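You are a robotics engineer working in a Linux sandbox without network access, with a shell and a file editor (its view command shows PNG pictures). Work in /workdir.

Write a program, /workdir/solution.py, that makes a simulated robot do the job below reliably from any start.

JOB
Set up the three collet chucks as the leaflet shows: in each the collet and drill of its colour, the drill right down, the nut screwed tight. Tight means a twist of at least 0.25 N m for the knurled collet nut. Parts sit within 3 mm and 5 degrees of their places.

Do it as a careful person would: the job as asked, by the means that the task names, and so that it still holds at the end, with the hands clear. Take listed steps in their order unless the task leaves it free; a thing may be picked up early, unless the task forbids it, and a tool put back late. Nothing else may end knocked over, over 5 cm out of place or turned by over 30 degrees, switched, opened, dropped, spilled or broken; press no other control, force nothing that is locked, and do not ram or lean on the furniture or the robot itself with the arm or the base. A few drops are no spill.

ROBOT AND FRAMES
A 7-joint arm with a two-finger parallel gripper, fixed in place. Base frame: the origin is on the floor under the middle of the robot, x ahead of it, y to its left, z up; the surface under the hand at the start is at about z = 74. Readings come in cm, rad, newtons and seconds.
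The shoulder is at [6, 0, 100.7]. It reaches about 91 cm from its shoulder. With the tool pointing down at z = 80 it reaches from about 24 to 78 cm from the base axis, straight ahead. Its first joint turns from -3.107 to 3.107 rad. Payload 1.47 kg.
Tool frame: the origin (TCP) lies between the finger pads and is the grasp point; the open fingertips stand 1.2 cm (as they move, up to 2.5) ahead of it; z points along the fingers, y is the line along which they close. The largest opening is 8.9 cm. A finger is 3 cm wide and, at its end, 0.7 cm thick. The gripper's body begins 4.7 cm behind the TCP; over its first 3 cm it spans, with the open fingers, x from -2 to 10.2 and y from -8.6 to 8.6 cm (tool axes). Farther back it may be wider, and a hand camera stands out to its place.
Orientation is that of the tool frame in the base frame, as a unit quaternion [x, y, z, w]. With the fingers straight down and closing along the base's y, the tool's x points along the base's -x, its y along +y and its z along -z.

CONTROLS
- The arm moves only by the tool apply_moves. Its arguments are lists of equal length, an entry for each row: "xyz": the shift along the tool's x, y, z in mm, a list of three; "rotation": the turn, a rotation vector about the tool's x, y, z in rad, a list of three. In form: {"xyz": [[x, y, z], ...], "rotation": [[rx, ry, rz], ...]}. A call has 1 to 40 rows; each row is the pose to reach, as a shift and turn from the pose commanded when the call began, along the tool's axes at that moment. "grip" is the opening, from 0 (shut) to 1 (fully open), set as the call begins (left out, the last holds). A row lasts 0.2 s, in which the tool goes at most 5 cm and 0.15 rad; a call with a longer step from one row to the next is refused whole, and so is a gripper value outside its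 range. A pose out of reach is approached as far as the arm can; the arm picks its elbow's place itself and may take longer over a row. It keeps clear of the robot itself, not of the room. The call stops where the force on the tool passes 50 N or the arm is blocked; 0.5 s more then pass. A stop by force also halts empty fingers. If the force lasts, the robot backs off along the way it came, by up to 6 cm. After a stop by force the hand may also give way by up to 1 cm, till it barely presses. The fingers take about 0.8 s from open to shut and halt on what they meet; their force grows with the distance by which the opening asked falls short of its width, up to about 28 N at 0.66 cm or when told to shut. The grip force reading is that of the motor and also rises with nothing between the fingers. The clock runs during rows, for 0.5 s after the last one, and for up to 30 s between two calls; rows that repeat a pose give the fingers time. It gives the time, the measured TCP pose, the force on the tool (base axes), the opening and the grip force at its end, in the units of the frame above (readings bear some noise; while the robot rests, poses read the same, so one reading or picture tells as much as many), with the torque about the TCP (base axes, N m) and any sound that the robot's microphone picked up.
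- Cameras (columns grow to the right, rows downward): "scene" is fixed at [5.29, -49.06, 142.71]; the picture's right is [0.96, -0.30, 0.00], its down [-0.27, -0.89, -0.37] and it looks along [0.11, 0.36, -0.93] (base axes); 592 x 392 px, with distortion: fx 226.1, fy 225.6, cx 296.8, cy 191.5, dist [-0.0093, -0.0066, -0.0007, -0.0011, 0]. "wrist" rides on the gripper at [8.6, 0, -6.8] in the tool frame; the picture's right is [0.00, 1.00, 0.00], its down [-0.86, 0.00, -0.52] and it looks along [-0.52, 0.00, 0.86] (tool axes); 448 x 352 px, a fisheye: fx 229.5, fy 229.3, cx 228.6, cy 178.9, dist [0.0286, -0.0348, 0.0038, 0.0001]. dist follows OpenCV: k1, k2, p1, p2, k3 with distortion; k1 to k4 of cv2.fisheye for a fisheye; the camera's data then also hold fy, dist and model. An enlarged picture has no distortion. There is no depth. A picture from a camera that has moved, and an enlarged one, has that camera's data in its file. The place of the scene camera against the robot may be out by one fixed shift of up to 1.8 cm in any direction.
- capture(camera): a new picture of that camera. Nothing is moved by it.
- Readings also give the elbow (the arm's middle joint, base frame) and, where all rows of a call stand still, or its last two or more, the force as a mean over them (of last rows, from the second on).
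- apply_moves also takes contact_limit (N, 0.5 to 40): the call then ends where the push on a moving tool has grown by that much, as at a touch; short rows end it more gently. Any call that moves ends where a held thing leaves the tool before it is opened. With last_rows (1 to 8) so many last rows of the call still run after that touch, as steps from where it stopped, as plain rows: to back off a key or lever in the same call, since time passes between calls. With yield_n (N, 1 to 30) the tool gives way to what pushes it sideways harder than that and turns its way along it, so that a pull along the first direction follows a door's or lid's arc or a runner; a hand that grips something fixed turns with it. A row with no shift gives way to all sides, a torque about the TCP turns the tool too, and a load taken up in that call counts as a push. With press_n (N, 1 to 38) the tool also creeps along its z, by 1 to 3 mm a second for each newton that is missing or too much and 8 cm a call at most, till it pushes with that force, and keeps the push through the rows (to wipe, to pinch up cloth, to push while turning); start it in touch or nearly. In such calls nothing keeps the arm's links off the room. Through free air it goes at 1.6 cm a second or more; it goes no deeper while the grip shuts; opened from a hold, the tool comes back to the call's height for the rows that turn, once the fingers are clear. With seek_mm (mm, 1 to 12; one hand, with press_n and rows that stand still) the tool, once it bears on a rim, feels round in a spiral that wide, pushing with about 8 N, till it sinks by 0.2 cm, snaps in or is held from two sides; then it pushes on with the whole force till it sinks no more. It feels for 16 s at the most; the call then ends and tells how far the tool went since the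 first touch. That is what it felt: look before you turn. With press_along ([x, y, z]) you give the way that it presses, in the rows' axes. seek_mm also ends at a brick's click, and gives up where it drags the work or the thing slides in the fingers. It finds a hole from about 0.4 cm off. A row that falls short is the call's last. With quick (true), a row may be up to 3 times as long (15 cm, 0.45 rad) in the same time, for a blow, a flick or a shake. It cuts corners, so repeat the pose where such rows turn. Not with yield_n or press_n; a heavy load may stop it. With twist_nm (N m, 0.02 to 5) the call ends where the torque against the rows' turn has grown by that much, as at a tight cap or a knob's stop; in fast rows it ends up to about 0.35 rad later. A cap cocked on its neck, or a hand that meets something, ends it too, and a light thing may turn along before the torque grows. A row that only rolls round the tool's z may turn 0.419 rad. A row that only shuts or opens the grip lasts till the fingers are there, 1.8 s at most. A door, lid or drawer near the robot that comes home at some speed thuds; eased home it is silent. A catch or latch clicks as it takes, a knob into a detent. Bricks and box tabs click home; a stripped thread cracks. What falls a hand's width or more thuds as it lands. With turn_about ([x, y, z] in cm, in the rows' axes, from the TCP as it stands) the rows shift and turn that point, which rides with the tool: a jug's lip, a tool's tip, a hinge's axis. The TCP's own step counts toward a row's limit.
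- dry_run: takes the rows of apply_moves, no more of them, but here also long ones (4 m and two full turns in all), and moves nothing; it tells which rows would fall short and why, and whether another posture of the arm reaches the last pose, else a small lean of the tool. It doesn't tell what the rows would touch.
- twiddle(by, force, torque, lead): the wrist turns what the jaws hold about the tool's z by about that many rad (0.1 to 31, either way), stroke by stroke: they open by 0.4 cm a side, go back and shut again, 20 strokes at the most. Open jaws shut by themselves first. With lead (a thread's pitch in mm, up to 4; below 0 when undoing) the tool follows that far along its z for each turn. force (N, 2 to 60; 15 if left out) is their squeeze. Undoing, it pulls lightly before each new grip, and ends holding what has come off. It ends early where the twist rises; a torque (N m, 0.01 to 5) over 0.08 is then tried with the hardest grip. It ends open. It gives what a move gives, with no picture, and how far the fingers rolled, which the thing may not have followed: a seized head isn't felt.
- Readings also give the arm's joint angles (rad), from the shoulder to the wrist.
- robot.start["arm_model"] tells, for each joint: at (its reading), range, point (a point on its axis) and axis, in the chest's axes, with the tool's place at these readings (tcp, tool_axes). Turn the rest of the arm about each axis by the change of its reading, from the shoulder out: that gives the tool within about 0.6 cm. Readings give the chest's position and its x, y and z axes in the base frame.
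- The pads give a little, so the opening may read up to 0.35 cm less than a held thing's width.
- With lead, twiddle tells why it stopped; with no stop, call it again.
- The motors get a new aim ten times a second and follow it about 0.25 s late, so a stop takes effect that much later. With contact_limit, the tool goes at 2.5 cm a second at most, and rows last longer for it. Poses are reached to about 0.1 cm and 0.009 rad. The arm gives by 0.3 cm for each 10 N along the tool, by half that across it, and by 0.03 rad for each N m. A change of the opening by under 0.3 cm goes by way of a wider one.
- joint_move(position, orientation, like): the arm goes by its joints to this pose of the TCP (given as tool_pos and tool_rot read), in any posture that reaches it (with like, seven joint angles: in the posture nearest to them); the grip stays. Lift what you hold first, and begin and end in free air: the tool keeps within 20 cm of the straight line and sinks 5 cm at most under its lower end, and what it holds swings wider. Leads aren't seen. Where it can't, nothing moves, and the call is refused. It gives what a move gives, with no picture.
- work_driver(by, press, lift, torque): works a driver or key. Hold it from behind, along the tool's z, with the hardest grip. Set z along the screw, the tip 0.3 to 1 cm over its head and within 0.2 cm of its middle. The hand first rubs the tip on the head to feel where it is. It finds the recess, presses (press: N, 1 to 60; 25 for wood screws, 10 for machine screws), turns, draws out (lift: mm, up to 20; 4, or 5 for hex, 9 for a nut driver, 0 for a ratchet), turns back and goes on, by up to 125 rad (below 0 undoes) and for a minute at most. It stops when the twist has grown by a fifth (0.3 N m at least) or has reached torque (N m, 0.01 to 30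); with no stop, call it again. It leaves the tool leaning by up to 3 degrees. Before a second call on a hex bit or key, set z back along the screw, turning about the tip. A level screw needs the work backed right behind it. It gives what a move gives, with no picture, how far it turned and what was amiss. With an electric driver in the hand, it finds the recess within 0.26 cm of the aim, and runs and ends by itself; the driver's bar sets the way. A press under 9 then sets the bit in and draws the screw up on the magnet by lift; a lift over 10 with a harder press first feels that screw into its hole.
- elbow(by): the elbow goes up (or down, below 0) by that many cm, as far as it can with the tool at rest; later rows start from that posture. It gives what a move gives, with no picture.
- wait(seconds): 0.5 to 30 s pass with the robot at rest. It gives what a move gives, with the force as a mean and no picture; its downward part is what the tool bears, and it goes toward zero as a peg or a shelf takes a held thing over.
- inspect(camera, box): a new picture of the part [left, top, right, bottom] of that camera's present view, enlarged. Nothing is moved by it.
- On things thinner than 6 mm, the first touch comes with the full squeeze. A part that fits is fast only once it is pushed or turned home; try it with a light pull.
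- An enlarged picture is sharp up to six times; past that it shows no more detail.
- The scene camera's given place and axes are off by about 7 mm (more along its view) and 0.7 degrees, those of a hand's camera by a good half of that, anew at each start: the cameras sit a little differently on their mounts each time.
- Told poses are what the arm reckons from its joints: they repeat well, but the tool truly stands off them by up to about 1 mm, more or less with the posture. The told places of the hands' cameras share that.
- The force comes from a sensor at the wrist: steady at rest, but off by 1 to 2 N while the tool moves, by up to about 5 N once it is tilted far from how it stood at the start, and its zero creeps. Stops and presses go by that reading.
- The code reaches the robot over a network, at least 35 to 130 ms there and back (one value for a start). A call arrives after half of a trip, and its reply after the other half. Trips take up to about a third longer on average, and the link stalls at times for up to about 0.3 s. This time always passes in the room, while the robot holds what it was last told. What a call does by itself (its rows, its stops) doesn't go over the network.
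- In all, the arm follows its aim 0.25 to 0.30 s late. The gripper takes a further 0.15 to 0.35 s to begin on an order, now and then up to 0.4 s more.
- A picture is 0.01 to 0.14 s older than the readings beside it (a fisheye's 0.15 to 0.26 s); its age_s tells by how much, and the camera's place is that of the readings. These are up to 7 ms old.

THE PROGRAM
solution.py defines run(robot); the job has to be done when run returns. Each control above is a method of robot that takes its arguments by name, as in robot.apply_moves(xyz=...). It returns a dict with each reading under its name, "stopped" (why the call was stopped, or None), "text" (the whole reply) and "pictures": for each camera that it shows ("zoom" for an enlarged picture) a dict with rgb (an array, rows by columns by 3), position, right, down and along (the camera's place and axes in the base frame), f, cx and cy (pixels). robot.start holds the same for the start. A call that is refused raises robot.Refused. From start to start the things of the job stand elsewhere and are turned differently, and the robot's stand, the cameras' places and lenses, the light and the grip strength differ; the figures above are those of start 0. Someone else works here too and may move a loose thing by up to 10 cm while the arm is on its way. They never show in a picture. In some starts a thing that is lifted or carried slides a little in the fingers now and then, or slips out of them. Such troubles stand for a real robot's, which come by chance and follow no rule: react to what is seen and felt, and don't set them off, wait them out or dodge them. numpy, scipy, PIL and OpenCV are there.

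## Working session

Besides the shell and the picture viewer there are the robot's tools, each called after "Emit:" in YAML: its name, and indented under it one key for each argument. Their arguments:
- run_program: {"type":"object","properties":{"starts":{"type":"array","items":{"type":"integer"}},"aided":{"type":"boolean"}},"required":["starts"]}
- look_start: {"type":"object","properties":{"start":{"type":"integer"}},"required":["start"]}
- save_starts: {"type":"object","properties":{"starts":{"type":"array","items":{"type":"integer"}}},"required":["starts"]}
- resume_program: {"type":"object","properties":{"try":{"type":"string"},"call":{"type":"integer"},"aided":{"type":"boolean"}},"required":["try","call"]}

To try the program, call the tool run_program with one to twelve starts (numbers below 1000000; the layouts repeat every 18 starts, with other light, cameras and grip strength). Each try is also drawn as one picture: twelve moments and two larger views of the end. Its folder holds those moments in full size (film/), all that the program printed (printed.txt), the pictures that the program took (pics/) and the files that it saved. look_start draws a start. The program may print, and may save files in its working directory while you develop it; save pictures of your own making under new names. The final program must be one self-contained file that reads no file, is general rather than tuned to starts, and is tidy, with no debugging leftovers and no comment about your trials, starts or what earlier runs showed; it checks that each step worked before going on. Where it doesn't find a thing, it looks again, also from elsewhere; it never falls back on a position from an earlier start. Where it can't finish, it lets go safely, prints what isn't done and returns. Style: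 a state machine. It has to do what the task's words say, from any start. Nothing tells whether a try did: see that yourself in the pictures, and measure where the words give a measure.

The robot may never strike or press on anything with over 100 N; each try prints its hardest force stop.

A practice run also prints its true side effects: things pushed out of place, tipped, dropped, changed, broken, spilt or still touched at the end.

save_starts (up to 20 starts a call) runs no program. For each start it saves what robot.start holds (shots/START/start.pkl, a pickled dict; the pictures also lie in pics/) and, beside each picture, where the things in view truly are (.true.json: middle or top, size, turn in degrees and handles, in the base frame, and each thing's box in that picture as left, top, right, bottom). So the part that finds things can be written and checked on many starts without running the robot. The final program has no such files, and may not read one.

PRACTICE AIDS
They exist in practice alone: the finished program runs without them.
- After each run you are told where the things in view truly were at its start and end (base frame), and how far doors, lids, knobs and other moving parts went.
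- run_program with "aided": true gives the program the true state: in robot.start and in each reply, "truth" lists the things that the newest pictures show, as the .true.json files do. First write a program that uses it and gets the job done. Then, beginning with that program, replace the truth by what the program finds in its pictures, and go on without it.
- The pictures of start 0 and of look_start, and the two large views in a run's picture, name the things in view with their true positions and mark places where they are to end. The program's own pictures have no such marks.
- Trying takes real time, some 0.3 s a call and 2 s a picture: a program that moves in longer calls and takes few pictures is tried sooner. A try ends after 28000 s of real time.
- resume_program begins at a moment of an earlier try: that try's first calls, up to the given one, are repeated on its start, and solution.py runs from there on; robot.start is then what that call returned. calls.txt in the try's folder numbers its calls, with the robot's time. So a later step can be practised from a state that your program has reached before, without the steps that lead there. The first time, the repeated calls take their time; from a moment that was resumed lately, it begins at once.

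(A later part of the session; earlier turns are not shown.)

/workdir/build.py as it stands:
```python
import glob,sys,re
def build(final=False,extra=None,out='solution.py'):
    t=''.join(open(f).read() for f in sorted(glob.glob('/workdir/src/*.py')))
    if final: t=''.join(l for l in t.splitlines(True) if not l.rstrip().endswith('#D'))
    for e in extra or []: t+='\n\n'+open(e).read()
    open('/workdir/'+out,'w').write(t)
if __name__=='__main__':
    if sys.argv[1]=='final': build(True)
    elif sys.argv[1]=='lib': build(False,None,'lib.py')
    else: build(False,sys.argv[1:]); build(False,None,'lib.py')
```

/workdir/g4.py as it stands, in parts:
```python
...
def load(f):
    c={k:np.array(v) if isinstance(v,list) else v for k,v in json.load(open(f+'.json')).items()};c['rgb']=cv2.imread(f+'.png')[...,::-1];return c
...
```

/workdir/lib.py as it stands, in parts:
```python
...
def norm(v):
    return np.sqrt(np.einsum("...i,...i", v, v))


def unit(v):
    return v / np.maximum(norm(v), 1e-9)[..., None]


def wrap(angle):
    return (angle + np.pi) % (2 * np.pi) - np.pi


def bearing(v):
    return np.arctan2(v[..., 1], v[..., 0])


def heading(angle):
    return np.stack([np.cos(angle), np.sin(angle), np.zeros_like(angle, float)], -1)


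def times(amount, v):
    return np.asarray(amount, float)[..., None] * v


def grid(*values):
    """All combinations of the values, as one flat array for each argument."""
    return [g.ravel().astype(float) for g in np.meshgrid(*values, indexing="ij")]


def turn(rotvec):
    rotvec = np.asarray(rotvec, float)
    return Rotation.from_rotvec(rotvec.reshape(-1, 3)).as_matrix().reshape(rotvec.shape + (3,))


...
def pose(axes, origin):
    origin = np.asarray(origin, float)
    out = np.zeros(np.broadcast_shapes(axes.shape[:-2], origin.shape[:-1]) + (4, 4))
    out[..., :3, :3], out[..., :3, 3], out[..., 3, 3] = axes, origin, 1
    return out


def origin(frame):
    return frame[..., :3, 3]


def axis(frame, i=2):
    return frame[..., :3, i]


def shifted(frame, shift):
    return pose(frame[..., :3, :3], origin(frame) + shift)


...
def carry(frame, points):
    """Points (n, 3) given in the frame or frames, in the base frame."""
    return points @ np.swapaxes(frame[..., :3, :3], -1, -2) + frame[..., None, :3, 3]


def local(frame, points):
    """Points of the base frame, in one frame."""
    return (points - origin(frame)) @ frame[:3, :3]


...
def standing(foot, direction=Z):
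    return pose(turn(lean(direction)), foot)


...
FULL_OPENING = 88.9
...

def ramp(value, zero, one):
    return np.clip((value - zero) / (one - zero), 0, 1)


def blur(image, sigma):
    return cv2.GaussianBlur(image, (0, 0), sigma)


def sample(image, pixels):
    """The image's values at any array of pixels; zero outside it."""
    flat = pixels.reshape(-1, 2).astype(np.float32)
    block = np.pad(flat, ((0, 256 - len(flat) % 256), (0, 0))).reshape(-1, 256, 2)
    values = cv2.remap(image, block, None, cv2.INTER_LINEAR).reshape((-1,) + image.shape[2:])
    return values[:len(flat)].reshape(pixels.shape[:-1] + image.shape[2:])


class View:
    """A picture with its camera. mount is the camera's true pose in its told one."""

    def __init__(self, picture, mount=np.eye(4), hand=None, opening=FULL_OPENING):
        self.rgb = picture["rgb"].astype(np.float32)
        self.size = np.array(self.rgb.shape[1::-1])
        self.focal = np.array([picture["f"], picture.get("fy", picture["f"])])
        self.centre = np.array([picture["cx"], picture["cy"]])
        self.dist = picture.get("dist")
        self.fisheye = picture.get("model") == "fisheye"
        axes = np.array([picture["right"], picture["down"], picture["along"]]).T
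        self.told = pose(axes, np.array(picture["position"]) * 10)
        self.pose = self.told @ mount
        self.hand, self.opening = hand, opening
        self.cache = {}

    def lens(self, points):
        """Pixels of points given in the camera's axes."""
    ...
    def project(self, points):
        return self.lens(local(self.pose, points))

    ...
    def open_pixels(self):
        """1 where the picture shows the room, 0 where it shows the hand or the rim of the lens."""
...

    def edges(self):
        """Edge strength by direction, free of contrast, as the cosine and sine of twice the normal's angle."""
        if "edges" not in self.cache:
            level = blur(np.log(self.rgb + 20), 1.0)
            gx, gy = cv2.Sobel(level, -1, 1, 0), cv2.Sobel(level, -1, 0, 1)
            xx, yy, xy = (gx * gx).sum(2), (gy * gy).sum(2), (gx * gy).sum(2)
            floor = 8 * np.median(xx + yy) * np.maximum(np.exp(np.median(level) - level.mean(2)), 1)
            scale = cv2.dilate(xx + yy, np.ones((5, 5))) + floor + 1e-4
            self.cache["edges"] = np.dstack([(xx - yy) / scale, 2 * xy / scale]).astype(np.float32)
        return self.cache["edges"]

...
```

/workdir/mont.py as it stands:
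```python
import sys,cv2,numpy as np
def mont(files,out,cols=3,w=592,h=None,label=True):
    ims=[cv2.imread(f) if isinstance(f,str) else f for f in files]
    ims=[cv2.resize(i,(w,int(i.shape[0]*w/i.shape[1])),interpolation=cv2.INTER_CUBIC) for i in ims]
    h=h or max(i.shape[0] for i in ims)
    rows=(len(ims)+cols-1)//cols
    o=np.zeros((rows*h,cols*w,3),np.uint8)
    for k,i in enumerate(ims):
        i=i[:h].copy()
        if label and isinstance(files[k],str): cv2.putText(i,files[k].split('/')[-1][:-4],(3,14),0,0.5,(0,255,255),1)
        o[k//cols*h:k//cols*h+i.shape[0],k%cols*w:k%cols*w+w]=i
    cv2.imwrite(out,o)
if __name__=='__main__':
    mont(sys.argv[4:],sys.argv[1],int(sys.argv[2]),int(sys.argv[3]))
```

View /workdir/pics/m.png

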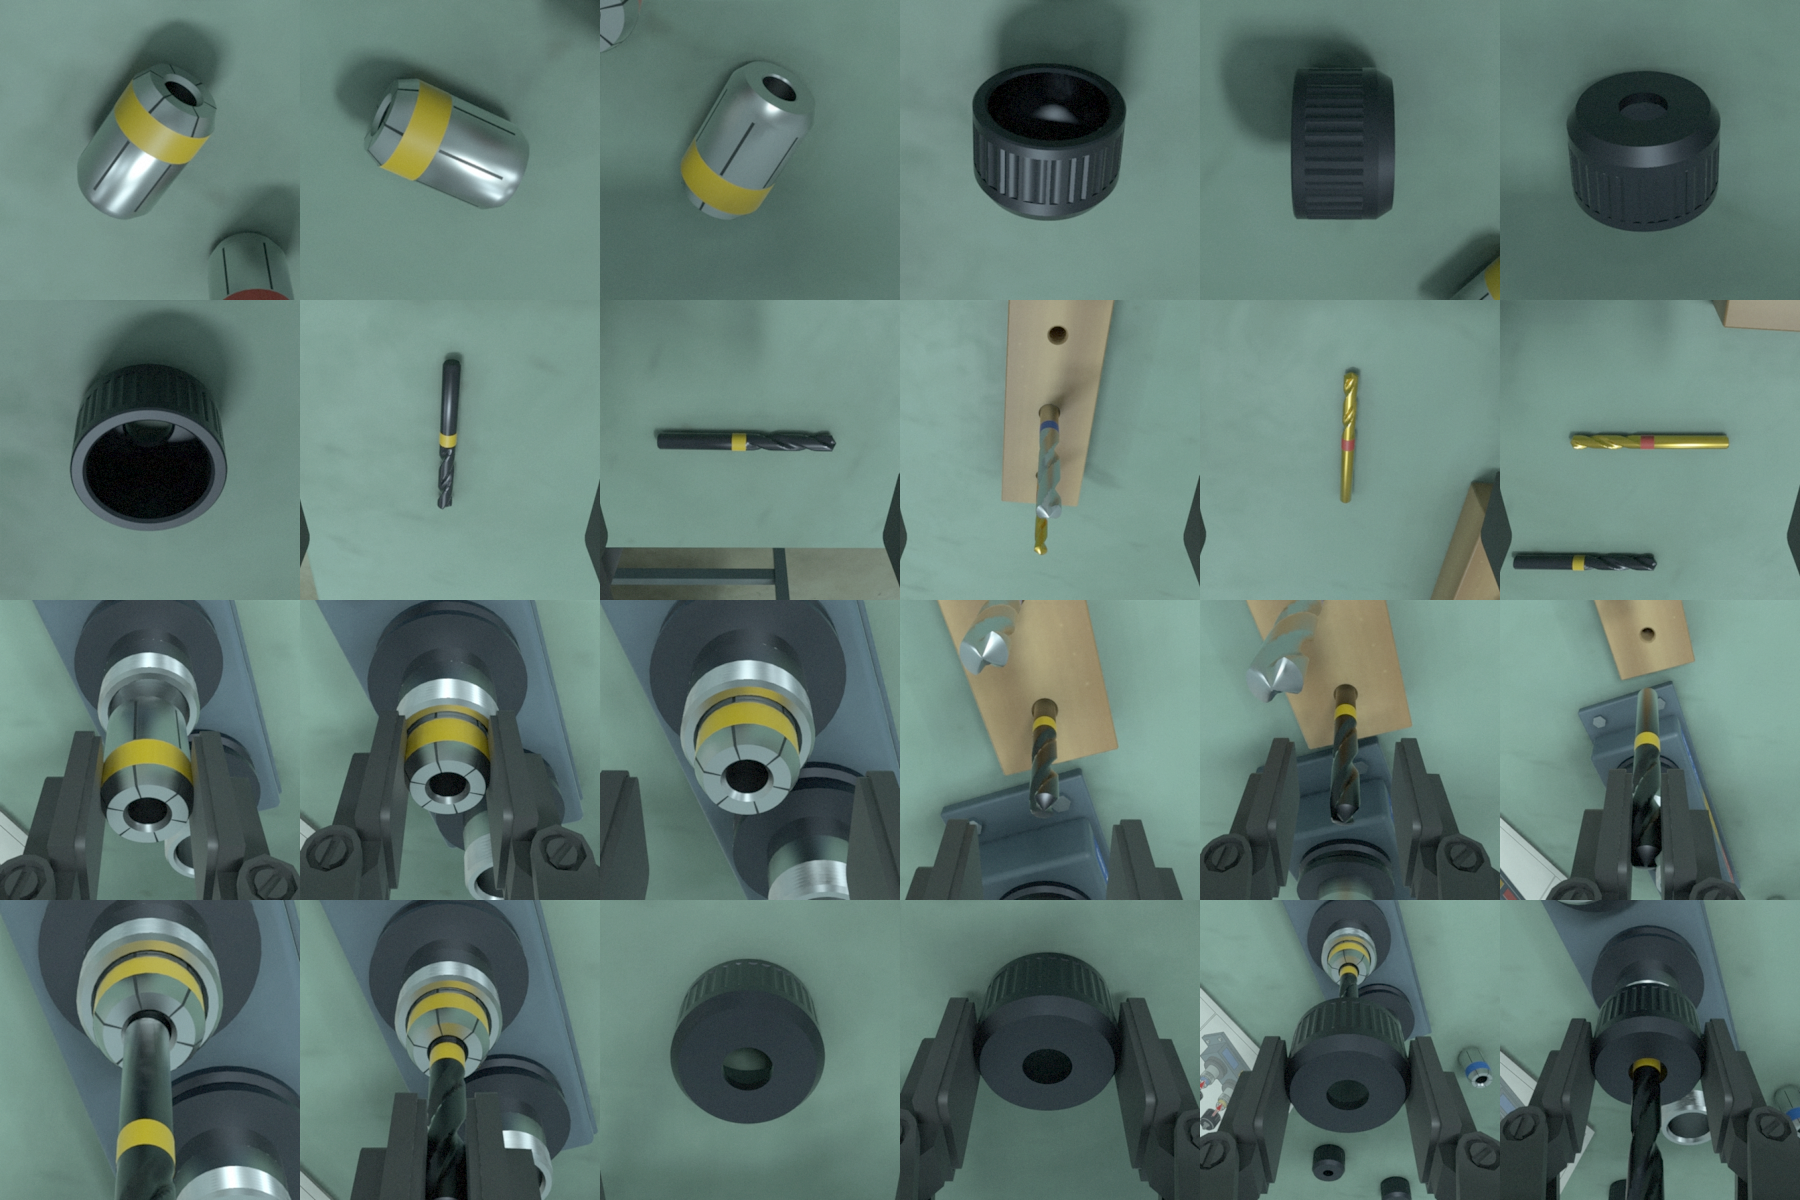

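```bash
cd /workdir && python3 - <<'EOF'
t=open('src/20_view.py').read()
t=t[:t.index("    def edges(self):")]+'''    def edge_distances(self):
        """Pixels to the nearest edge, one map for each direction of edge, stacked from top to bottom."""
        if "edges" not in self.cache:
            level = blur(np.sqrt(self.rgb + 10), 0.9)
            gx, gy = cv2.Sobel(level, -1, 1, 0), cv2.Sobel(level, -1, 0, 1)
            xx, yy, xy = (gx * gx).sum(2), (gy * gy).sum(2), (gx * gy).sum(2)
            strength, normal = np.sqrt(xx + yy), 0.5 * np.arctan2(blur(2 * xy, 1.0), blur(xx - yy, 1.0))
            pixels = np.dstack(np.meshgrid(*[np.arange(n) for n in self.size]))
            step = heading(normal)[..., :2]
            crest = (strength >= sample(strength, pixels + step)) & (strength >= sample(strength, pixels - step))
            crest &= strength > 3.0 * np.percentile(strength, 35)
            maps = []
            for k in range(EDGE_DIRECTIONS):
                along = np.abs(np.cos(normal - k * np.pi / EDGE_DIRECTIONS)) < 0.3
                maps.append(cv2.distanceTransform((~(crest & along)).astype(np.uint8), cv2.DIST_L2, 5))
            nearest = np.minimum(np.vstack(maps), 100)
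            self.cache["edges"] = np.dstack([nearest, np.tile(self.open_pixels(), (EDGE_DIRECTIONS, 1))])
        return self.cache["edges"]

    def edge_match(self, pixels, tangents, slack):
        """How well an edge runs along each tangent (0 to 1), and whether the picture shows that pixel."""
        layer = np.round(bearing(tangents) * (EDGE_DIRECTIONS / np.pi)) % EDGE_DIRECTIONS
        inside = (pixels[..., 1] > 0) & (pixels[..., 1] < self.size[1] - 1)
        stacked = np.stack([pixels[..., 0], pixels[..., 1] + layer * int(self.size[1])], -1)
        found = sample(self.edge_distances(), stacked)
        return 1 / (1 + (found[..., 0] / slack) ** 2), found[..., 1] * inside

    def tones(self):
        """Brightness, greenness and warmth of every pixel, on a log scale."""
        r, g, b = np.moveaxis(np.log(blur(self.rgb, 0.8) + 8), 2, 0)
        return np.dstack([(r + g + b) / 3, g - (r + b) / 2, r - b])

    def bench_tone(self):
        """The tones of the green bench top, against which all of this camera's colours are judged."""
        tones = blur(self.tones(), 2.0)[self.open_pixels() > 0.9]
        greenest = np.percentile(tones[:, 1], 94)
        return np.median(tones[np.abs(tones[:, 1] - greenest) < 0.04], 0)

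    def paint(self, name):
        """How much each pixel looks like the named surface (0 to 1), beside open_pixels."""
        if name not in self.cache:
            share = PAINTS[name](*np.moveaxis(self.tones() - self.tone, 2, 0))
            self.cache[name] = np.dstack([share * self.open_pixels(), self.open_pixels()]).astype(np.float32)
        return self.cache[name]


'''
t=t.replace("def ramp(value","""EDGE_DIRECTIONS = 12

PAINTS = {
    "red": lambda light, green, warm: ramp(warm, 0.35, 0.65) * ramp(green, -0.25, -0.4),
    "yellow": lambda light, green, warm: ramp(warm, 0.6, 1.0) * ramp(green, 0.06, 0.18),
    "blue": lambda light, green, warm: ramp(warm, -0.45, -0.7),
    "wood": lambda light, green, warm: ramp(warm, 0.4, 0.6) * ramp(abs(green + 0.08), 0.25, 0.15),
    "bench": lambda light, green, warm: ramp(abs(green), 0.1, 0.05) * ramp(abs(warm), 0.33, 0.2),
    "paper": lambda light, green, warm: ramp(green, -0.08, -0.14) * ramp(light, 0.0, 0.3) * ramp(warm, 0.55, 0.4),
    "dark": lambda light, green, warm: (np.maximum(ramp(green, -0.06, -0.12), ramp(light, -0.9, -1.2))
                                        * ramp(light, 0.1, -0.2) * ramp(abs(warm), 0.65, 0.45)),
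    "black": lambda light, green, warm: ramp(light, -1.35, -1.7),
}


def ramp(value""")
t=t.replace('''    """A picture with its camera. mount is the camera's true pose in its told one."""

    def __init__(self, picture, mount=np.eye(4), hand=None, opening=FULL_OPENING):''','''    """A picture with its camera. mount is the camera's true pose in its told one."""

    def __init__(self, picture, mount=np.eye(4), hand=None, opening=FULL_OPENING, tone=None):''')
t=t.replace("        self.cache = {}\n","        self.cache = {}\n        self.tone = self.bench_tone() if tone is None else tone\n")
open('src/20_view.py','w').write(t)
EOF
cat > src/30_shapes.py <<'EOF'
# ---------------------------------------------------------------- the parts and how they look

RING = np.linspace(-np.pi, np.pi, 24, endpoint=False)


class Shape:
    """A solid of revolution.

    outline: corners (radius, height, how plainly the corner shows as a circle), from the foot to the top.
    patches: (radius, height, radius, height, paint, gain per mm2 where it shows, gain where it doesn't).
    anchor: the height of the point by which it is sought. sides: the heights between which it can be gripped.
    """

    def __init__(self, outline, patches, anchor, sides=None):
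        corners = np.array(outline, float)
        self.radius, self.height = corners[:, 0].max(), corners[:, 1].max()
        self.anchor, self.sides = anchor, sides
        normals = self.normals(corners[:-1], corners[1:])
        self.rings = np.c_[corners, np.vstack([normals[:1], normals]), np.vstack([normals, normals[-1:]])]
        self.rings = self.rings[corners[:, 2] > 0].astype(np.float32)
        self.flanks = np.vstack([self.strips(a, b, 4.0) for a, b, n in zip(corners, corners[1:], normals) if n[0] > 0])
        self.patches = [(self.strips(np.array(p[:2]), np.array(p[2:4]), min(1.6 / max(map(abs, p[5:])), 9)), *p[4:])
                        for p in patches]

    @staticmethod
    def normals(start, end):
        return unit(np.stack([np.maximum(end[..., 1] - start[..., 1], 0), start[..., 0] - end[..., 0]], -1))

    def strips(self, start, end, width):
        """A face cut into strips: rows of radius, height, normal and the strip's extent."""
        count = int(np.ceil(norm(end[:2] - start[:2]) / width))
        step = (end[:2] - start[:2]) / count
        return np.array([[*(start[:2] + (i + 0.5) * step), *self.normals(start, end), *step] for i in range(count)],
                        np.float32)

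    def evidence(self, view, anchors, axes, slack, above):
        """For each placing: the length of outline in view, how much of it shows, and each patch's two areas."""
        up = (axes @ view.pose[:3, :3]).astype(np.float32)
        foot = local(view.pose, anchors).astype(np.float32) - self.anchor * up
        high = -(foot * up).sum(1)
        near = -foot - high[:, None] * up
        out, high = np.maximum(norm(near), 1e-3)[:, None, None], high[:, None, None]
        basis = np.stack([unit(near), np.cross(up, unit(near)), up], 1)[:, None]
        scale = float(view.scale(anchors.mean(0)))
        cos, sin = np.cos(RING, dtype=np.float32), np.sin(RING, dtype=np.float32)

        def pixels(r, h, cos, sin):
            return view.lens(np.stack(np.broadcast_arrays(r * cos, r * sin, h), -1) @ basis + foot[:, None, None])

        def facing(r, h, outward, upward, cos):
            return outward * (out * cos - r) + upward * (high - h)

        r, h, weight, *normals = self.rings.T[:, :, None]
        ring = pixels(r, h, cos, sin)
        seen = np.maximum(facing(r, h, *normals[:2], cos), facing(r, h, *normals[2:], cos)) > 0
        lines = [(ring, (np.roll(ring, 1, 2) - np.roll(ring, -1, 2)) / 2, weight * seen * (h > above))]
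        r, h, outward, upward, dr, dh = self.flanks.T[:, :, None]
        limb = np.clip((r - upward * (high - h) / outward) / out, -1, 1)
        aside = np.sqrt(1 - limb ** 2) * np.array([-1, 1], np.float32)
        low, top = pixels(r - dr / 2, h - dh / 2, limb, aside), pixels(r + dr / 2, h + dh / 2, limb, aside)
        lines.append(((low + top) / 2, top - low, (np.abs(limb) < 1) * (h > above)))
        length = matched = 0
        for points, tangents, weight in lines:
            match, shown = view.edge_match(points, tangents, max(slack * scale, 1.2))
            weight = weight * shown * norm(tangents) / scale
            length, matched = length + weight.sum((1, 2)), matched + (weight * match).sum((1, 2))
        areas = []
        for strips, paint, _, _ in self.patches:
            r, h, outward, upward, dr, dh = strips.T[:, :, None]
            slant = np.maximum(facing(r, h, outward, upward, cos[::2]), 0) / np.hypot(out, high - h)
            area = slant * (h > above) * np.hypot(dr, dh) * r * (4 * np.pi / len(RING))
            found = sample(view.paint(paint), pixels(r, h, cos[::2], sin[::2]))
            areas.append((area[..., None] * found).sum((1, 2)))
        return length, matched, areas

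    def score(self, views, placings, slack=0.5, above=-np.inf):
        """How well the views bear out each placing: a row of the anchor's place and the axis."""
        total = 0
        for view in views:
            length, matched, areas = self.evidence(view, placings[:, :3], unit(placings[:, 3:]), slack, above)
            total = total + matched - 0.3 * length
            for area, (_, _, present, absent) in zip(areas, self.patches):
                total = total + present * area[:, 0] + absent * (area[:, 1] - area[:, 0])
        return total

    def quality(self, views, frame, above=-np.inf):
        """The share of the outline that shows at this pose, lowered where the first patch's paint is missing."""
        placing = self.placing(frame)[None]
        found = [self.evidence(view, placing[:, :3], placing[:, 3:], 0.8, above) for view in views]
        outline = sum(f[1][0] for f in found) / (sum(f[0][0] for f in found) + 10)
        if not self.patches or not found:
            return outline
        painted, area = sum(f[2][0][0] for f in found)
        return outline * ramp((painted + 3) / (area + 3), 0.1, 0.45)

    def placing(self, frame):
        return np.concatenate([origin(frame) + self.anchor * axis(frame), axis(frame)], -1)

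    def frame(self, placing):
        return standing(placing[..., :3] - self.anchor * unit(placing[..., 3:]), unit(placing[..., 3:]))

    def fit(self, views, placings, spreads, above=-np.inf, pull=0.0, rounds=9):
        """Refines each placing within its spread; pull is the price of straying by one spread."""
        placings = np.atleast_2d(placings)
        spreads = np.broadcast_to(spreads, placings.shape) + 1e-4
        coarse = max(spreads[:, :3].max() / 2, 0.5)

        def score(trials, progress):
            strayed = (((trials - placings[:, None]) / spreads[:, None]) ** 2).sum(2)
            slack = coarse * (0.5 / coarse) ** min(1.4 * progress, 1)
            return self.score(views, trials.reshape(-1, 6), slack, above).reshape(strayed.shape) - pull * strayed

        best, scores = climb(score, placings, spreads, rounds)
        return self.frame(best), scores


def climb(score, starts, spreads, rounds=9, count=50):
    """Cross-entropy search from each start. Gives the best trial of each and its score."""
    rng = np.random.default_rng(0)
    mean = best = np.array(starts, float)
    spreads = np.broadcast_to(spreads, mean.shape)
    variance = spreads[:, :, None] ** 2 * np.eye(mean.shape[1])
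    for step in range(rounds):
        noise = rng.normal(size=(len(mean), count, mean.shape[1]))
        trials = mean[:, None] + noise @ np.swapaxes(np.linalg.cholesky(variance), 1, 2)
        trials[:, 0], trials[:, 1] = mean, best
        scores = score(trials, step / (rounds - 1))
        elite = np.take_along_axis(trials, np.argsort(-scores)[:, :count // 7, None], 1)
        offsets = elite - (mean + elite.mean(1))[:, None] / 2
        variance = 0.25 * variance + 0.75 * np.swapaxes(offsets, 1, 2) @ offsets / elite.shape[1]
        mean, best = elite.mean(1), elite[:, 0]
    return best, scores.max(1)


def collet_shape(colour, bore):
    r = bore / 2 + 0.15
    outline = [(r, 0, 1), (10.5, 0, 0.3), (13, 5, 0.2), (13, 26.3, 1), (13, 36, 1), (10.5, 41, 0.7),
               (r + 1.15, 41, 0.5), (r, 39.5, 1)]
    patches = [(13, 26.3, 13, 36, colour, 0.4, -0.4), (13, 12, 13, 24, colour, -0.15, 0)]
    return Shape(outline, patches, 31.0, (5, 36))


def drill_shape(colour, diameter, length):
    r = diameter / 2
    outline = [(0, 0, 0), (r - 1.2, 0, 0.5), (r, 1.2, 0.5), (r, 44, 1), (r, 52, 1), (r, length - 0.6 * r, 0.5),
               (0, length, 0)]
    patches = [(r + 0.3, 44, r + 0.3, 52, colour, 0.8, -0.8), (r, 30, r, 42, colour, -0.5, 0),
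               (r, 54, r, 66, colour, -0.5, 0), (0.8 * r, 0, 0.8 * r, length, "bench", -0.04, 0.02)]
    return Shape(outline, patches, 48.0, (2, length - 0.6 * r))


NUT = Shape([(18.5, 0, 1), (22.8, 0, 1), (23, 25, 0.7), (19.8, 29, 0.7), (7.3, 29, 2)],
            [(22, 1, 22, 27, "dark", 0.03, -0.08), (19, 29, 9, 29, "dark", 0.03, -0.08),
             (9, 0, 19, 0, "dark", 0.03, -0.08), (17, 29, 9, 29, "black", -0.1, 0), (9, 0, 17, 0, "black", 0.04, -0.06)],
            14.5, (1, 25))
CHUCK = Shape([(17.8, -12.6, 0.5), (17.8, -1.6, 1), (16.6, 0, 1), (14.2, 0, 1), (13.2, -1.8, 1)], [], 0.0)

DRILL_SIZES = {"red": (8, 94), "yellow": (10, 106), "blue": (12, 116)}
BENCH_HEIGHT = 740.0
RIM_HEIGHT = 96.0           # of a chuck's rim over the bench
CHUCK_PITCH = 77.4
SEAT_DEPTH = 24.0           # from the rim down to the floor on which collet and drill stand
NUT_START = 2.7             # from the rim down to the foot of a nut that lies on the thread
NUT_END = 7.4               # the same for a nut that bears on the collet
THREAD_PITCH = 1.5
STAND_FLOOR = 6.0           # of the stand's holes over the bench


EOF
cat > src/40_world.py <<'EOF'
# ---------------------------------------------------------------- the bench and what stands on it

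class Solid:
    """A box, or a cylinder along its z, about the frame's origin. room is the extra distance kept from it."""

    def __init__(self, frame, half, is_round=False, room=0.0):
        self.frame, self.half, self.is_round, self.room = frame, np.array(half, float), is_round, room
        x, y, z = grid([-1, 1], [-1, 1], [-1, 1])
        if is_round:
            angle, z = grid(RING[::2], [-1, 1])
            x, y = np.cos(angle), np.sin(angle)
        self.corners = carry(frame, np.c_[x, y, z] * self.half)

    def distance(self, points):
        beyond = np.abs(local(self.frame, points))
        if self.is_round:
            beyond = np.stack([norm(beyond[..., :2]), beyond[..., 2]], -1)
        beyond -= self.half[-beyond.shape[-1]:]
        return norm(np.maximum(beyond, 0)) + np.minimum(beyond.max(-1), 0)


def block(frame, half_length, half_width, low, high, is_round=False, room=0.0):
    return Solid(shifted(frame, axis(frame) * (low + high) / 2), [half_length, half_width, (high - low) / 2],
                 is_round, room)


def drum(frame, radius, low, high):
    return block(frame, radius, radius, low, high, True)


def clearance(solids, centres, radii, enough=25.0):
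    """The least gap between the solids and each set of spheres (sets, spheres, 3), up to enough."""
    points = centres.reshape(-1, 3)
    radii = np.broadcast_to(radii, centres.shape[:-1]).ravel()
    low, high = (points.T - radii).astype(np.float32), (points.T + radii).astype(np.float32)
    gaps = np.full(len(points), enough)
    for solid in solids:
        least, most = solid.corners.min(0) - enough - solid.room, solid.corners.max(0) + enough + solid.room
        near = np.flatnonzero(low[2] < most[2])
        for i in (0, 1):
            near = near[(low[i, near] < most[i]) & (high[i, near] > least[i])]
        gaps[near] = np.minimum(gaps[near], solid.distance(points[near]) - radii[near] - solid.room)
    return gaps.reshape(centres.shape[:-1]).min(-1)


def sheet(xs, ys, zs):
    return np.stack(grid(xs, ys, zs), 1)


def border(half_length, half_width):
    return np.vstack([sheet(np.linspace(-half_length, half_length, 9), [-half_width, half_width], [0]),
                      sheet([-half_length, half_length], np.linspace(-half_width, half_width, 7), [0])])


LEAFLET_SLOPE = turn(1.035 * X)
LEAFLET_HALF_WIDTH, LEAFLET_LENGTH = 211.0, 304.0

# Points on and round each large thing, with the paint that they should show; x runs along it, y to its back.
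PLATE_MARKS = [(np.vstack([sheet(np.linspace(-112, 112, 9), [-35, 35], [42]),
                           sheet([-140, -128, 128, 140], np.linspace(-40, 40, 5), [6])]), "dark"),
               (border(153, 53), "bench"), (border(175, 75), "bench")]
STAND_MARKS = [(sheet([-82, -70, -28, 28, 70, 82], [-27, -14, 14, 27], [2, 30]), "wood"),
               (border(90, 35), "bench")]
LEAFLET_MARKS = [(sheet(np.linspace(-206, 206, 9), [4, 12], [0]) @ LEAFLET_SLOPE.T, "paper"),
                 (sheet([-206, 206], np.linspace(10, 290, 9), [0]) @ LEAFLET_SLOPE.T, "paper"),
                 (sheet(np.linspace(-206, 206, 9), [-5, -14], [0]), "bench"),
                 (sheet([-219, 219], np.linspace(0, 120, 7), [0]) @ LEAFLET_SLOPE.T, "bench")]


def find_fixture(marks, views, centre, reach):
    """The frame in which the marks suit the views best, within reach of centre, and how well (0 to 1)."""
    def frames(places):
        return pose(turn(times(places[..., 2], Z)), centre + times(places[..., 0], X) + times(places[..., 1], Y))

    def share(points, paint):
        found = sum(sample(view.paint(paint), view.project(points)) for view in views)
        return (found[..., 0] + 0.06) / (found[..., 1] + 0.2)

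    def score(places, _=None):
        placed = frames(places)
        return np.prod([share(carry(placed, points), paint).mean(-1) for points, paint in marks], 0) ** (1 / len(marks))

    steps = np.arange(-reach, reach, 14)
    spots = sheet(steps, steps, [0])
    around = centre + spots[:, None] + sheet([-25, 0, 25], [-25, 0, 25], [15])
    spots = spots[(share(around, marks[0][1]).mean(1) > 0.25)
                  & (share(centre + spots[:, None] + 110 * heading(RING[::2]), "bench").mean(1) > 0.2)]
    if not len(spots):
        return None, 0.0
    places = (spots[:, None] + times(RING, Z)).reshape(-1, 3)
    best, scores = climb(score, places[np.argsort(-score(places))[:8]], [10, 10, 0.1])
    return frames(best[scores.argmax()]), scores.max()


def find_bench(views, inside):
    """The rectangle of green top round the point inside, as a solid."""
    cell, count = 5.0, 440
    spots = inside + sheet(*[(np.arange(count) - count / 2) * cell] * 2, [0]).reshape(count, count, 3)
    green = np.max([sample(view.paint("bench"), view.project(spots))[..., 0] for view in views], 0)
    labels, _ = ndimage.label(ndimage.binary_opening(blur(green, 1.0) > 0.6, iterations=6))
    nearby = labels[norm(spots - inside) < 250]
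    if not nearby.any():
        return None
    top = spots[labels == np.bincount(nearby[nearby > 0]).argmax()][::3]
    angles = np.radians(np.arange(0, 180, 0.5))
    low, high = np.percentile(top @ heading(angles).T, [1.5, 98.5], axis=0)
    low, high = low - 0.015 * (high - low), high + 0.015 * (high - low)
    i = ((high - low)[:180] * (high - low)[180:]).argmin()
    axes = turn(angles[i] * Z)
    middle = axes @ [(low[i] + high[i]) / 2, (low[i + 180] + high[i + 180]) / 2, inside[2]]
    return block(pose(axes, middle), (high[i] - low[i]) / 2, (high[i + 180] - low[i + 180]) / 2, -300, 0)


def walls_round(bench, shoulder):
    """A wall is taken to stand on each side of the bench but the one that faces the robot."""
    sides = [(sign * axis(bench.frame, i), bench.half[i]) for i in (0, 1) for sign in (-1, 1)]
    sides.sort(key=lambda side: side[0] @ (shoulder - origin(bench.frame)) - side[1])
    return [block(pose(turn(bearing(outward) * Z), origin(bench.frame) + outward * (half + 200)),
                  200, 1500, 0, 1500, room=10) for outward, half in sides[:3]]


EOF
python3 build.py lib; cat > t4.py <<'EOF'
from lib import *
import pickle,time
from mont import mont
np.set_printoptions(suppress=True,precision=2,linewidth=200)
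R=pickle.load(open('chucks_rough.pkl','rb'));ims=[]
for n in range(36):
    s=pickle.load(open(f'shots/{n}/start.pkl','rb'));t=time.time()
    v=View(s['pictures']['scene']);T,sc=find_fixture(PLATE_MARKS,[v],np.array([60,0,740.]),900)
    r=np.array(R[n%18]);b=find_bench([v],origin(T));W=walls_round(b,np.array([60,0,1007.]))
    print(n,v.tone,'%.2f'%sc,(origin(T)-r[1])[:2].round(),'%.2f'%(wrap(2*(bearing(axis(T,0))-bearing(r[2]-r[0])))/2),b.half.round(),'rel %.2f'%(wrap(4*(bearing(axis(T,0))-bearing(axis(b.frame,0))))/4),'start-wall',min(w.distance(np.array(s['tool_pos'])*10) for w in W).round(),'plate-wall',[int(w.distance(origin(T))) for w in W],'sh',int(min(w.distance(np.array([60,0,1007.])) for w in W)),'%.1f'%(time.time()-t))
    im=v.rgb[...,::-1].astype(np.uint8).copy()
    for p in np.vstack([v.project(carry(T,border(145,45))),v.project(carry(shifted(b.frame,150*Z),border(*b.half[:2])))]): cv2.circle(im,tuple(np.clip(p,-99,999).astype(int).tolist()),2,(0,0,255),-1)
    ims.append(im)
mont(ims[::3],'pics/m.png',4,400)
EOF
python3 t4.py
```

```text
0 [ 4.53  0.2  -0.16] 0.73 [ 3. -3.] -0.06 [482. 418. 150.] rel -0.02 start-wall 139.0 plate-wall [459, 373, 590] sh 368 1.9Traceback (most recent call last):
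  File "/workdir/t4.py", line 8, in <module>
    v=View(s['pictures']['scene']);T,sc=find_fixture(PLATE_MARKS,[v],np.array([60,0,740.]),900)
                                        ~~~~~~~~~~~~^^^^^^^^^^^^^^^^^^^^^^^^^^^^^^^^^^^^^^^^^^^
  File "/workdir/lib.py", line 638, in find_fixture
    best, scores = climb(score, places[np.argsort(-score(places))[:8]], [10, 10, 0.1])
                                                   ~~~~~^^^^^^^^
  File "/workdir/lib.py", line 628, in score
    return np.prod([share(carry(placed, points), paint).mean(-1) for points, paint in marks], 0) ** (1 / len(marks))
                    ~~~~~^^^^^^^^^^^^^^^^^^^^^^^^^^^^^^
  File "/workdir/lib.py", line 623, in share
    found = sum(sample(view.paint(paint), view.project(points)) for view in views)
  File "/workdir/lib.py", line 623, in <genexpr>
    found = sum(sample(view.paint(paint), view.project(points)) for view in views)
                ~~~~~~^^^^^^^^^^^^^^^^^^^^^^^^^^^^^^^^^^^^^^^^^
  File "/workdir/lib.py", line 254, in sample
    values = cv2.remap(image, block, None, cv2.INTER_LINEAR).reshape((-1,) + image.shape[2:])
             ~~~~~~~~~^^^^^^^^^^^^^^^^^^^^^^^^^^^^^^^^^^^^^^
cv2.error: OpenCV(4.12.0) /io/opencv/modules/imgproc/src/imgwarp.cpp:1713: error: (-215:Assertion failed) dst.cols < SHRT_MAX && dst.rows < SHRT_MAX && src.cols < SHRT_MAX && src.rows < SHRT_MAX in function 'remap'
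```

View /workdir/pics/m.png

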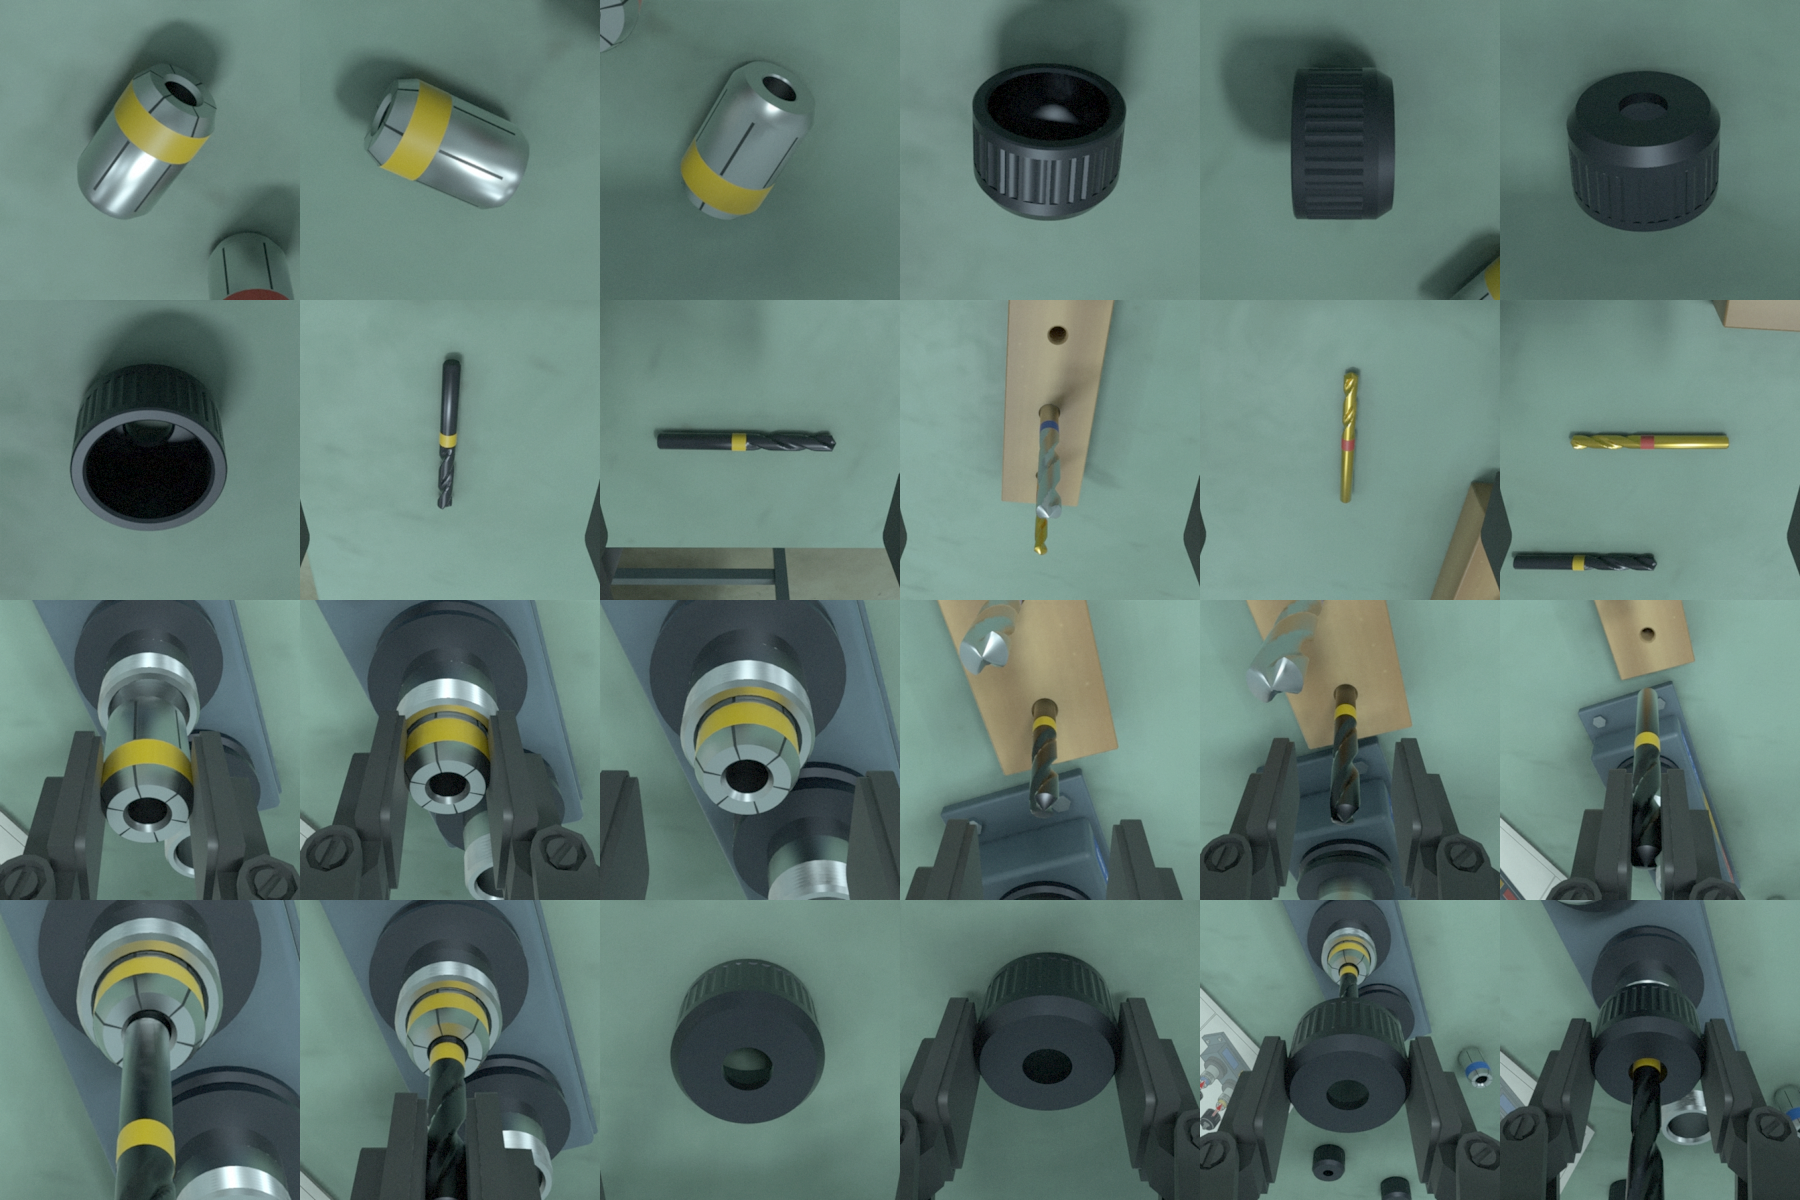

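```bash
cd /workdir && cat > ed.py <<'EOF'
import glob
def rep(a,b,n=1):
    fs=[f for f in sorted(glob.glob('/workdir/src/*.py')) if a in open(f).read()]
    assert len(fs)>=1,('NOT FOUND',a[:80])
    c=sum(open(f).read().count(a) for f in fs)
    assert n==0 or c==n,('COUNT',c,a[:80])
    for f in fs:
        t=open(f).read().replace(a,b);open(f,'w').write(t)
def span(a,b,new):
    """replace from the start of a up to (not including) b"""
    fs=[f for f in sorted(glob.glob('/workdir/src/*.py')) if a in open(f).read()]
    assert len(fs)==1,('FILES',fs,a[:80])
    t=open(fs[0]).read();assert t.count(a)==1,('COUNT',a[:80]);i=t.index(a);j=len(t) if b is None else t.index(b,i+1)
    open(fs[0],'w').write(t[:i]+new+t[j:])
EOF
python3 - <<'EOF'
from ed import *
span("    around = centre + spots","    places = (spots","""    inner = share(centre + spots[:, None] + sheet([-22, 0, 22], [-22, 0, 22], [15]), marks[0][1]).mean(1)
    outer = share(centre + spots[:, None] + 110 * heading(RING[::2]), "bench").mean(1)
    edge = share(centre + spots + 10 * Z, marks[0][1])
    spots = spots[np.argsort(-np.minimum(inner, 0.6) * np.minimum(outer, 0.55) * (1 + edge))[:400]]
""")
EOF
python3 build.py lib; python3 t4.py
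```

```text
0 [ 4.53  0.2  -0.16] 0.73 [ 3. -3.] -0.06 [482. 418. 150.] rel -0.02 start-wall 139.0 plate-wall [459, 373, 590] sh 368 0.4
1 [ 4.74  0.23 -0.05] 0.70 [-3.  6.] -0.00 [419. 594. 150.] rel -0.02 start-wall 578.0 plate-wall [486, 595, 592] sh 394 0.3
2 [ 4.5   0.24 -0.05] 0.77 [-6. -1.] -0.01 [600. 432. 150.] rel 0.02 start-wall 581.0 plate-wall [482, 610, 589] sh 412 0.2
3 [ 4.75  0.2  -0.06] 0.70 [3. 9.] -0.01 [482. 421. 150.] rel 0.02 start-wall 455.0 plate-wall [473, 382, 582] sh 427 0.2
4 [ 4.69  0.18 -0.11] 0.80 [-0.  5.] 0.00 [639. 344. 150.] rel 0.32 start-wall 279.0 plate-wall [231, 633, 645] sh 596 0.2
5 [ 4.51  0.21 -0.21] 0.78 [-11.  -5.] 0.02 [651. 336. 150.] rel 0.50 start-wall 322.0 plate-wall [686, 141, 615] sh 537 0.2
6 [ 4.64  0.22 -0.2 ] 0.76 [-5.  1.] 0.00 [556. 439. 150.] rel -0.05 start-wall 411.0 plate-wall [525, 500, 611] sh 404 0.2
7 [ 4.6   0.18 -0.22] 0.71 [2. 3.] -0.03 [533. 374. 150.] rel -0.01 start-wall 507.0 plate-wall [377, 579, 486] sh 484 0.3
8 [ 4.61  0.23 -0.26] 0.67 [2. 5.] -0.08 [417. 572. 150.] rel -0.06 start-wall 457.0 plate-wall [477, 586, 556] sh 443 0.3
9 [ 4.74  0.2  -0.17] 0.71 [-10.  -3.] 0.02 [425. 605. 150.] rel -0.01 start-wall 555.0 plate-wall [482, 602, 607] sh 420 0.3
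10 [ 4.74  0.23 -0.24] 0.71 [  1. -11.] -0.08 [543. 452. 150.] rel 0.06 start-wall 512.0 plate-wall [505, 671, 414] sh 539 0.3
11 [ 4.67  0.24 -0.14] 0.75 [-7. -0.] -0.02 [590. 423. 150.] rel -0.01 start-wall 349.0 plate-wall [489, 579, 600] sh 459 0.3
12 [ 4.76  0.21 -0.26] 0.82 [-6. -2.] -0.01 [520. 444. 150.] rel 0.02 start-wall 222.0 plate-wall [509, 421, 619] sh 407 0.3
13 [ 4.72  0.21 -0.28] 0.71 [-3.  4.] -0.06 [380. 602. 150.] rel -0.23 start-wall 499.0 plate-wall [409, 605, 599] sh 393 0.3
14 [ 4.67  0.23 -0.11] 0.66 [13. -3.] 0.17 [552. 420. 150.] rel 0.27 start-wall 174.0 plate-wall [460, 504, 600] sh 517 0.3
15 [ 4.85  0.2  -0.18] 0.71 [ 98. 332.] -0.44 [277. 111. 150.] rel 0.28 start-wall 95.0 plate-wall [425, 219, 2] sh -118 0.2
16 [ 4.87  0.22 -0.22] 0.68 [-0.  2.] 0.00 [492. 325. 150.] rel 0.69 start-wall 383.0 plate-wall [696, 79, 288] sh 99 0.3
17 [ 4.73  0.22 -0.14] 0.69 [-6.  5.] 0.12 [586. 429. 150.] rel 0.14 start-wall 533.0 plate-wall [505, 592, 578] sh 549 0.2
18 [ 4.52  0.22 -0.23] 0.79 [-3. -9.] -0.01 [603. 263. 150.] rel 0.00 start-wall 507.0 plate-wall [611, 152, 593] sh 346 0.2
19 [ 4.76  0.21 -0.33] 0.72 [-12.  18.] -0.01 [452. 434. 150.] rel 0.04 start-wall 277.0 plate-wall [497, 320, 584] sh 437 0.2
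20 [ 4.7   0.21 -0.18] 0.77 [-0. -1.] -0.01 [683. 366. 150.] rel 0.50 start-wall 371.0 plate-wall [694, 200, 672] sh 556 0.3
21 [ 4.76  0.21 -0.21] 0.68 [30.  5.] 0.04 [443. 603. 150.] rel 0.03 start-wall 588.0 plate-wall [522, 617, 587] sh 405 0.3
22 [ 4.63  0.2  -0.18] 0.78 [-5. 30.] 0.03 [573. 412. 150.] rel 0.01 start-wall 288.0 plate-wall [473, 568, 578] sh 346 0.3
23 [ 4.56  0.23 -0.13] 0.77 [-24. -22.] 0.03 [583. 403. 150.] rel -0.06 start-wall 401.0 plate-wall [465, 581, 583] sh 301 0.3
24 [ 4.56  0.21 -0.18] 0.79 [-20.  -4.] -0.02 [594. 290. 150.] rel -0.08 start-wall 458.0 plate-wall [598, 198, 589] sh 362 0.3
25 [ 4.65  0.22 -0.17] 0.68 [28. 22.] 0.05 [443. 608. 150.] rel 0.06 start-wall 415.0 plate-wall [512, 607, 607] sh 591 0.3
26 [ 4.63  0.23 -0.24] 0.70 [20. 21.] -0.01 [407. 612. 150.] rel -0.11 start-wall 597.0 plate-wall [421, 639, 584] sh 419 0.3
27 [ 4.62  0.21 -0.21] 0.67 [-28.   8.] 0.05 [597. 442. 150.] rel 0.03 start-wall 211.0 plate-wall [510, 596, 597] sh 425 0.3
28 [ 4.66  0.22 -0.19] 0.75 [-10. -22.] -0.05 [429. 590. 150.] rel -0.00 start-wall 290.0 plate-wall [495, 590, 589] sh 398 0.3
29 [ 4.43  0.24 -0.03] 0.70 [-4.  9.] -0.00 [614. 327. 150.] rel 0.28 start-wall 353.0 plate-wall [268, 628, 599] sh 572 0.3
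30 [ 4.39  0.22 -0.24] 0.79 [-30.  12.] 0.00 [597. 400. 150.] rel 0.08 start-wall 490.0 plate-wall [488, 586, 607] sh 417 0.3
31 [ 4.74  0.25 -0.14] 0.77 [-9.  8.] -0.03 [427. 585. 150.] rel 0.01 start-wall 371.0 plate-wall [492, 582, 587] sh 500 0.3
32 [ 4.63  0.22 -0.17] 0.67 [-0. -3.] -0.07 [454. 394. 150.] rel 0.11 start-wall 340.0 plate-wall [401, 610, 297] sh 337 0.3
33 [ 4.78  0.21 -0.18] 0.74 [-16. -30.] -0.04 [479. 323. 150.] rel 0.06 start-wall 307.0 plate-wall [270, 588, 369] sh 334 0.3
34 [ 4.58  0.22 -0.19] 0.70 [ 9. 33.] 0.05 [434. 608. 150.] rel 0.02 start-wall 463.0 plate-wall [503, 600, 615] sh 427 0.3
35 [ 4.73  0.22 -0.22] 0.72 [336. 296.] -0.93 [419. 554. 150.] rel 0.61 start-wall 297.0 plate-wall [131, 315, 793] sh 510 0.3
```

```bash
cd /workdir && python3 - <<'EOF'
from lib import *
import pickle
from mont import mont
ims=[]
for n in (15,35):
    s=pickle.load(open(f'shots/{n}/start.pkl','rb'));v=View(s['pictures']['scene']);T,sc=find_fixture(PLATE_MARKS,[v],np.array([60,0,740.]),900)
    im=v.rgb[...,::-1].astype(np.uint8).copy()
    for p in v.project(carry(T,border(145,45))): cv2.circle(im,tuple(np.clip(p,-99,999).astype(int).tolist()),2,(0,0,255),-1)
    ims+=[im,(np.dstack([v.paint(k)[...,0] for k in('dark','bench','paper')])*255).astype(np.uint8)]
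mont(ims,'pics/m.png',2,592)
EOF
```

```text
(no output)
```

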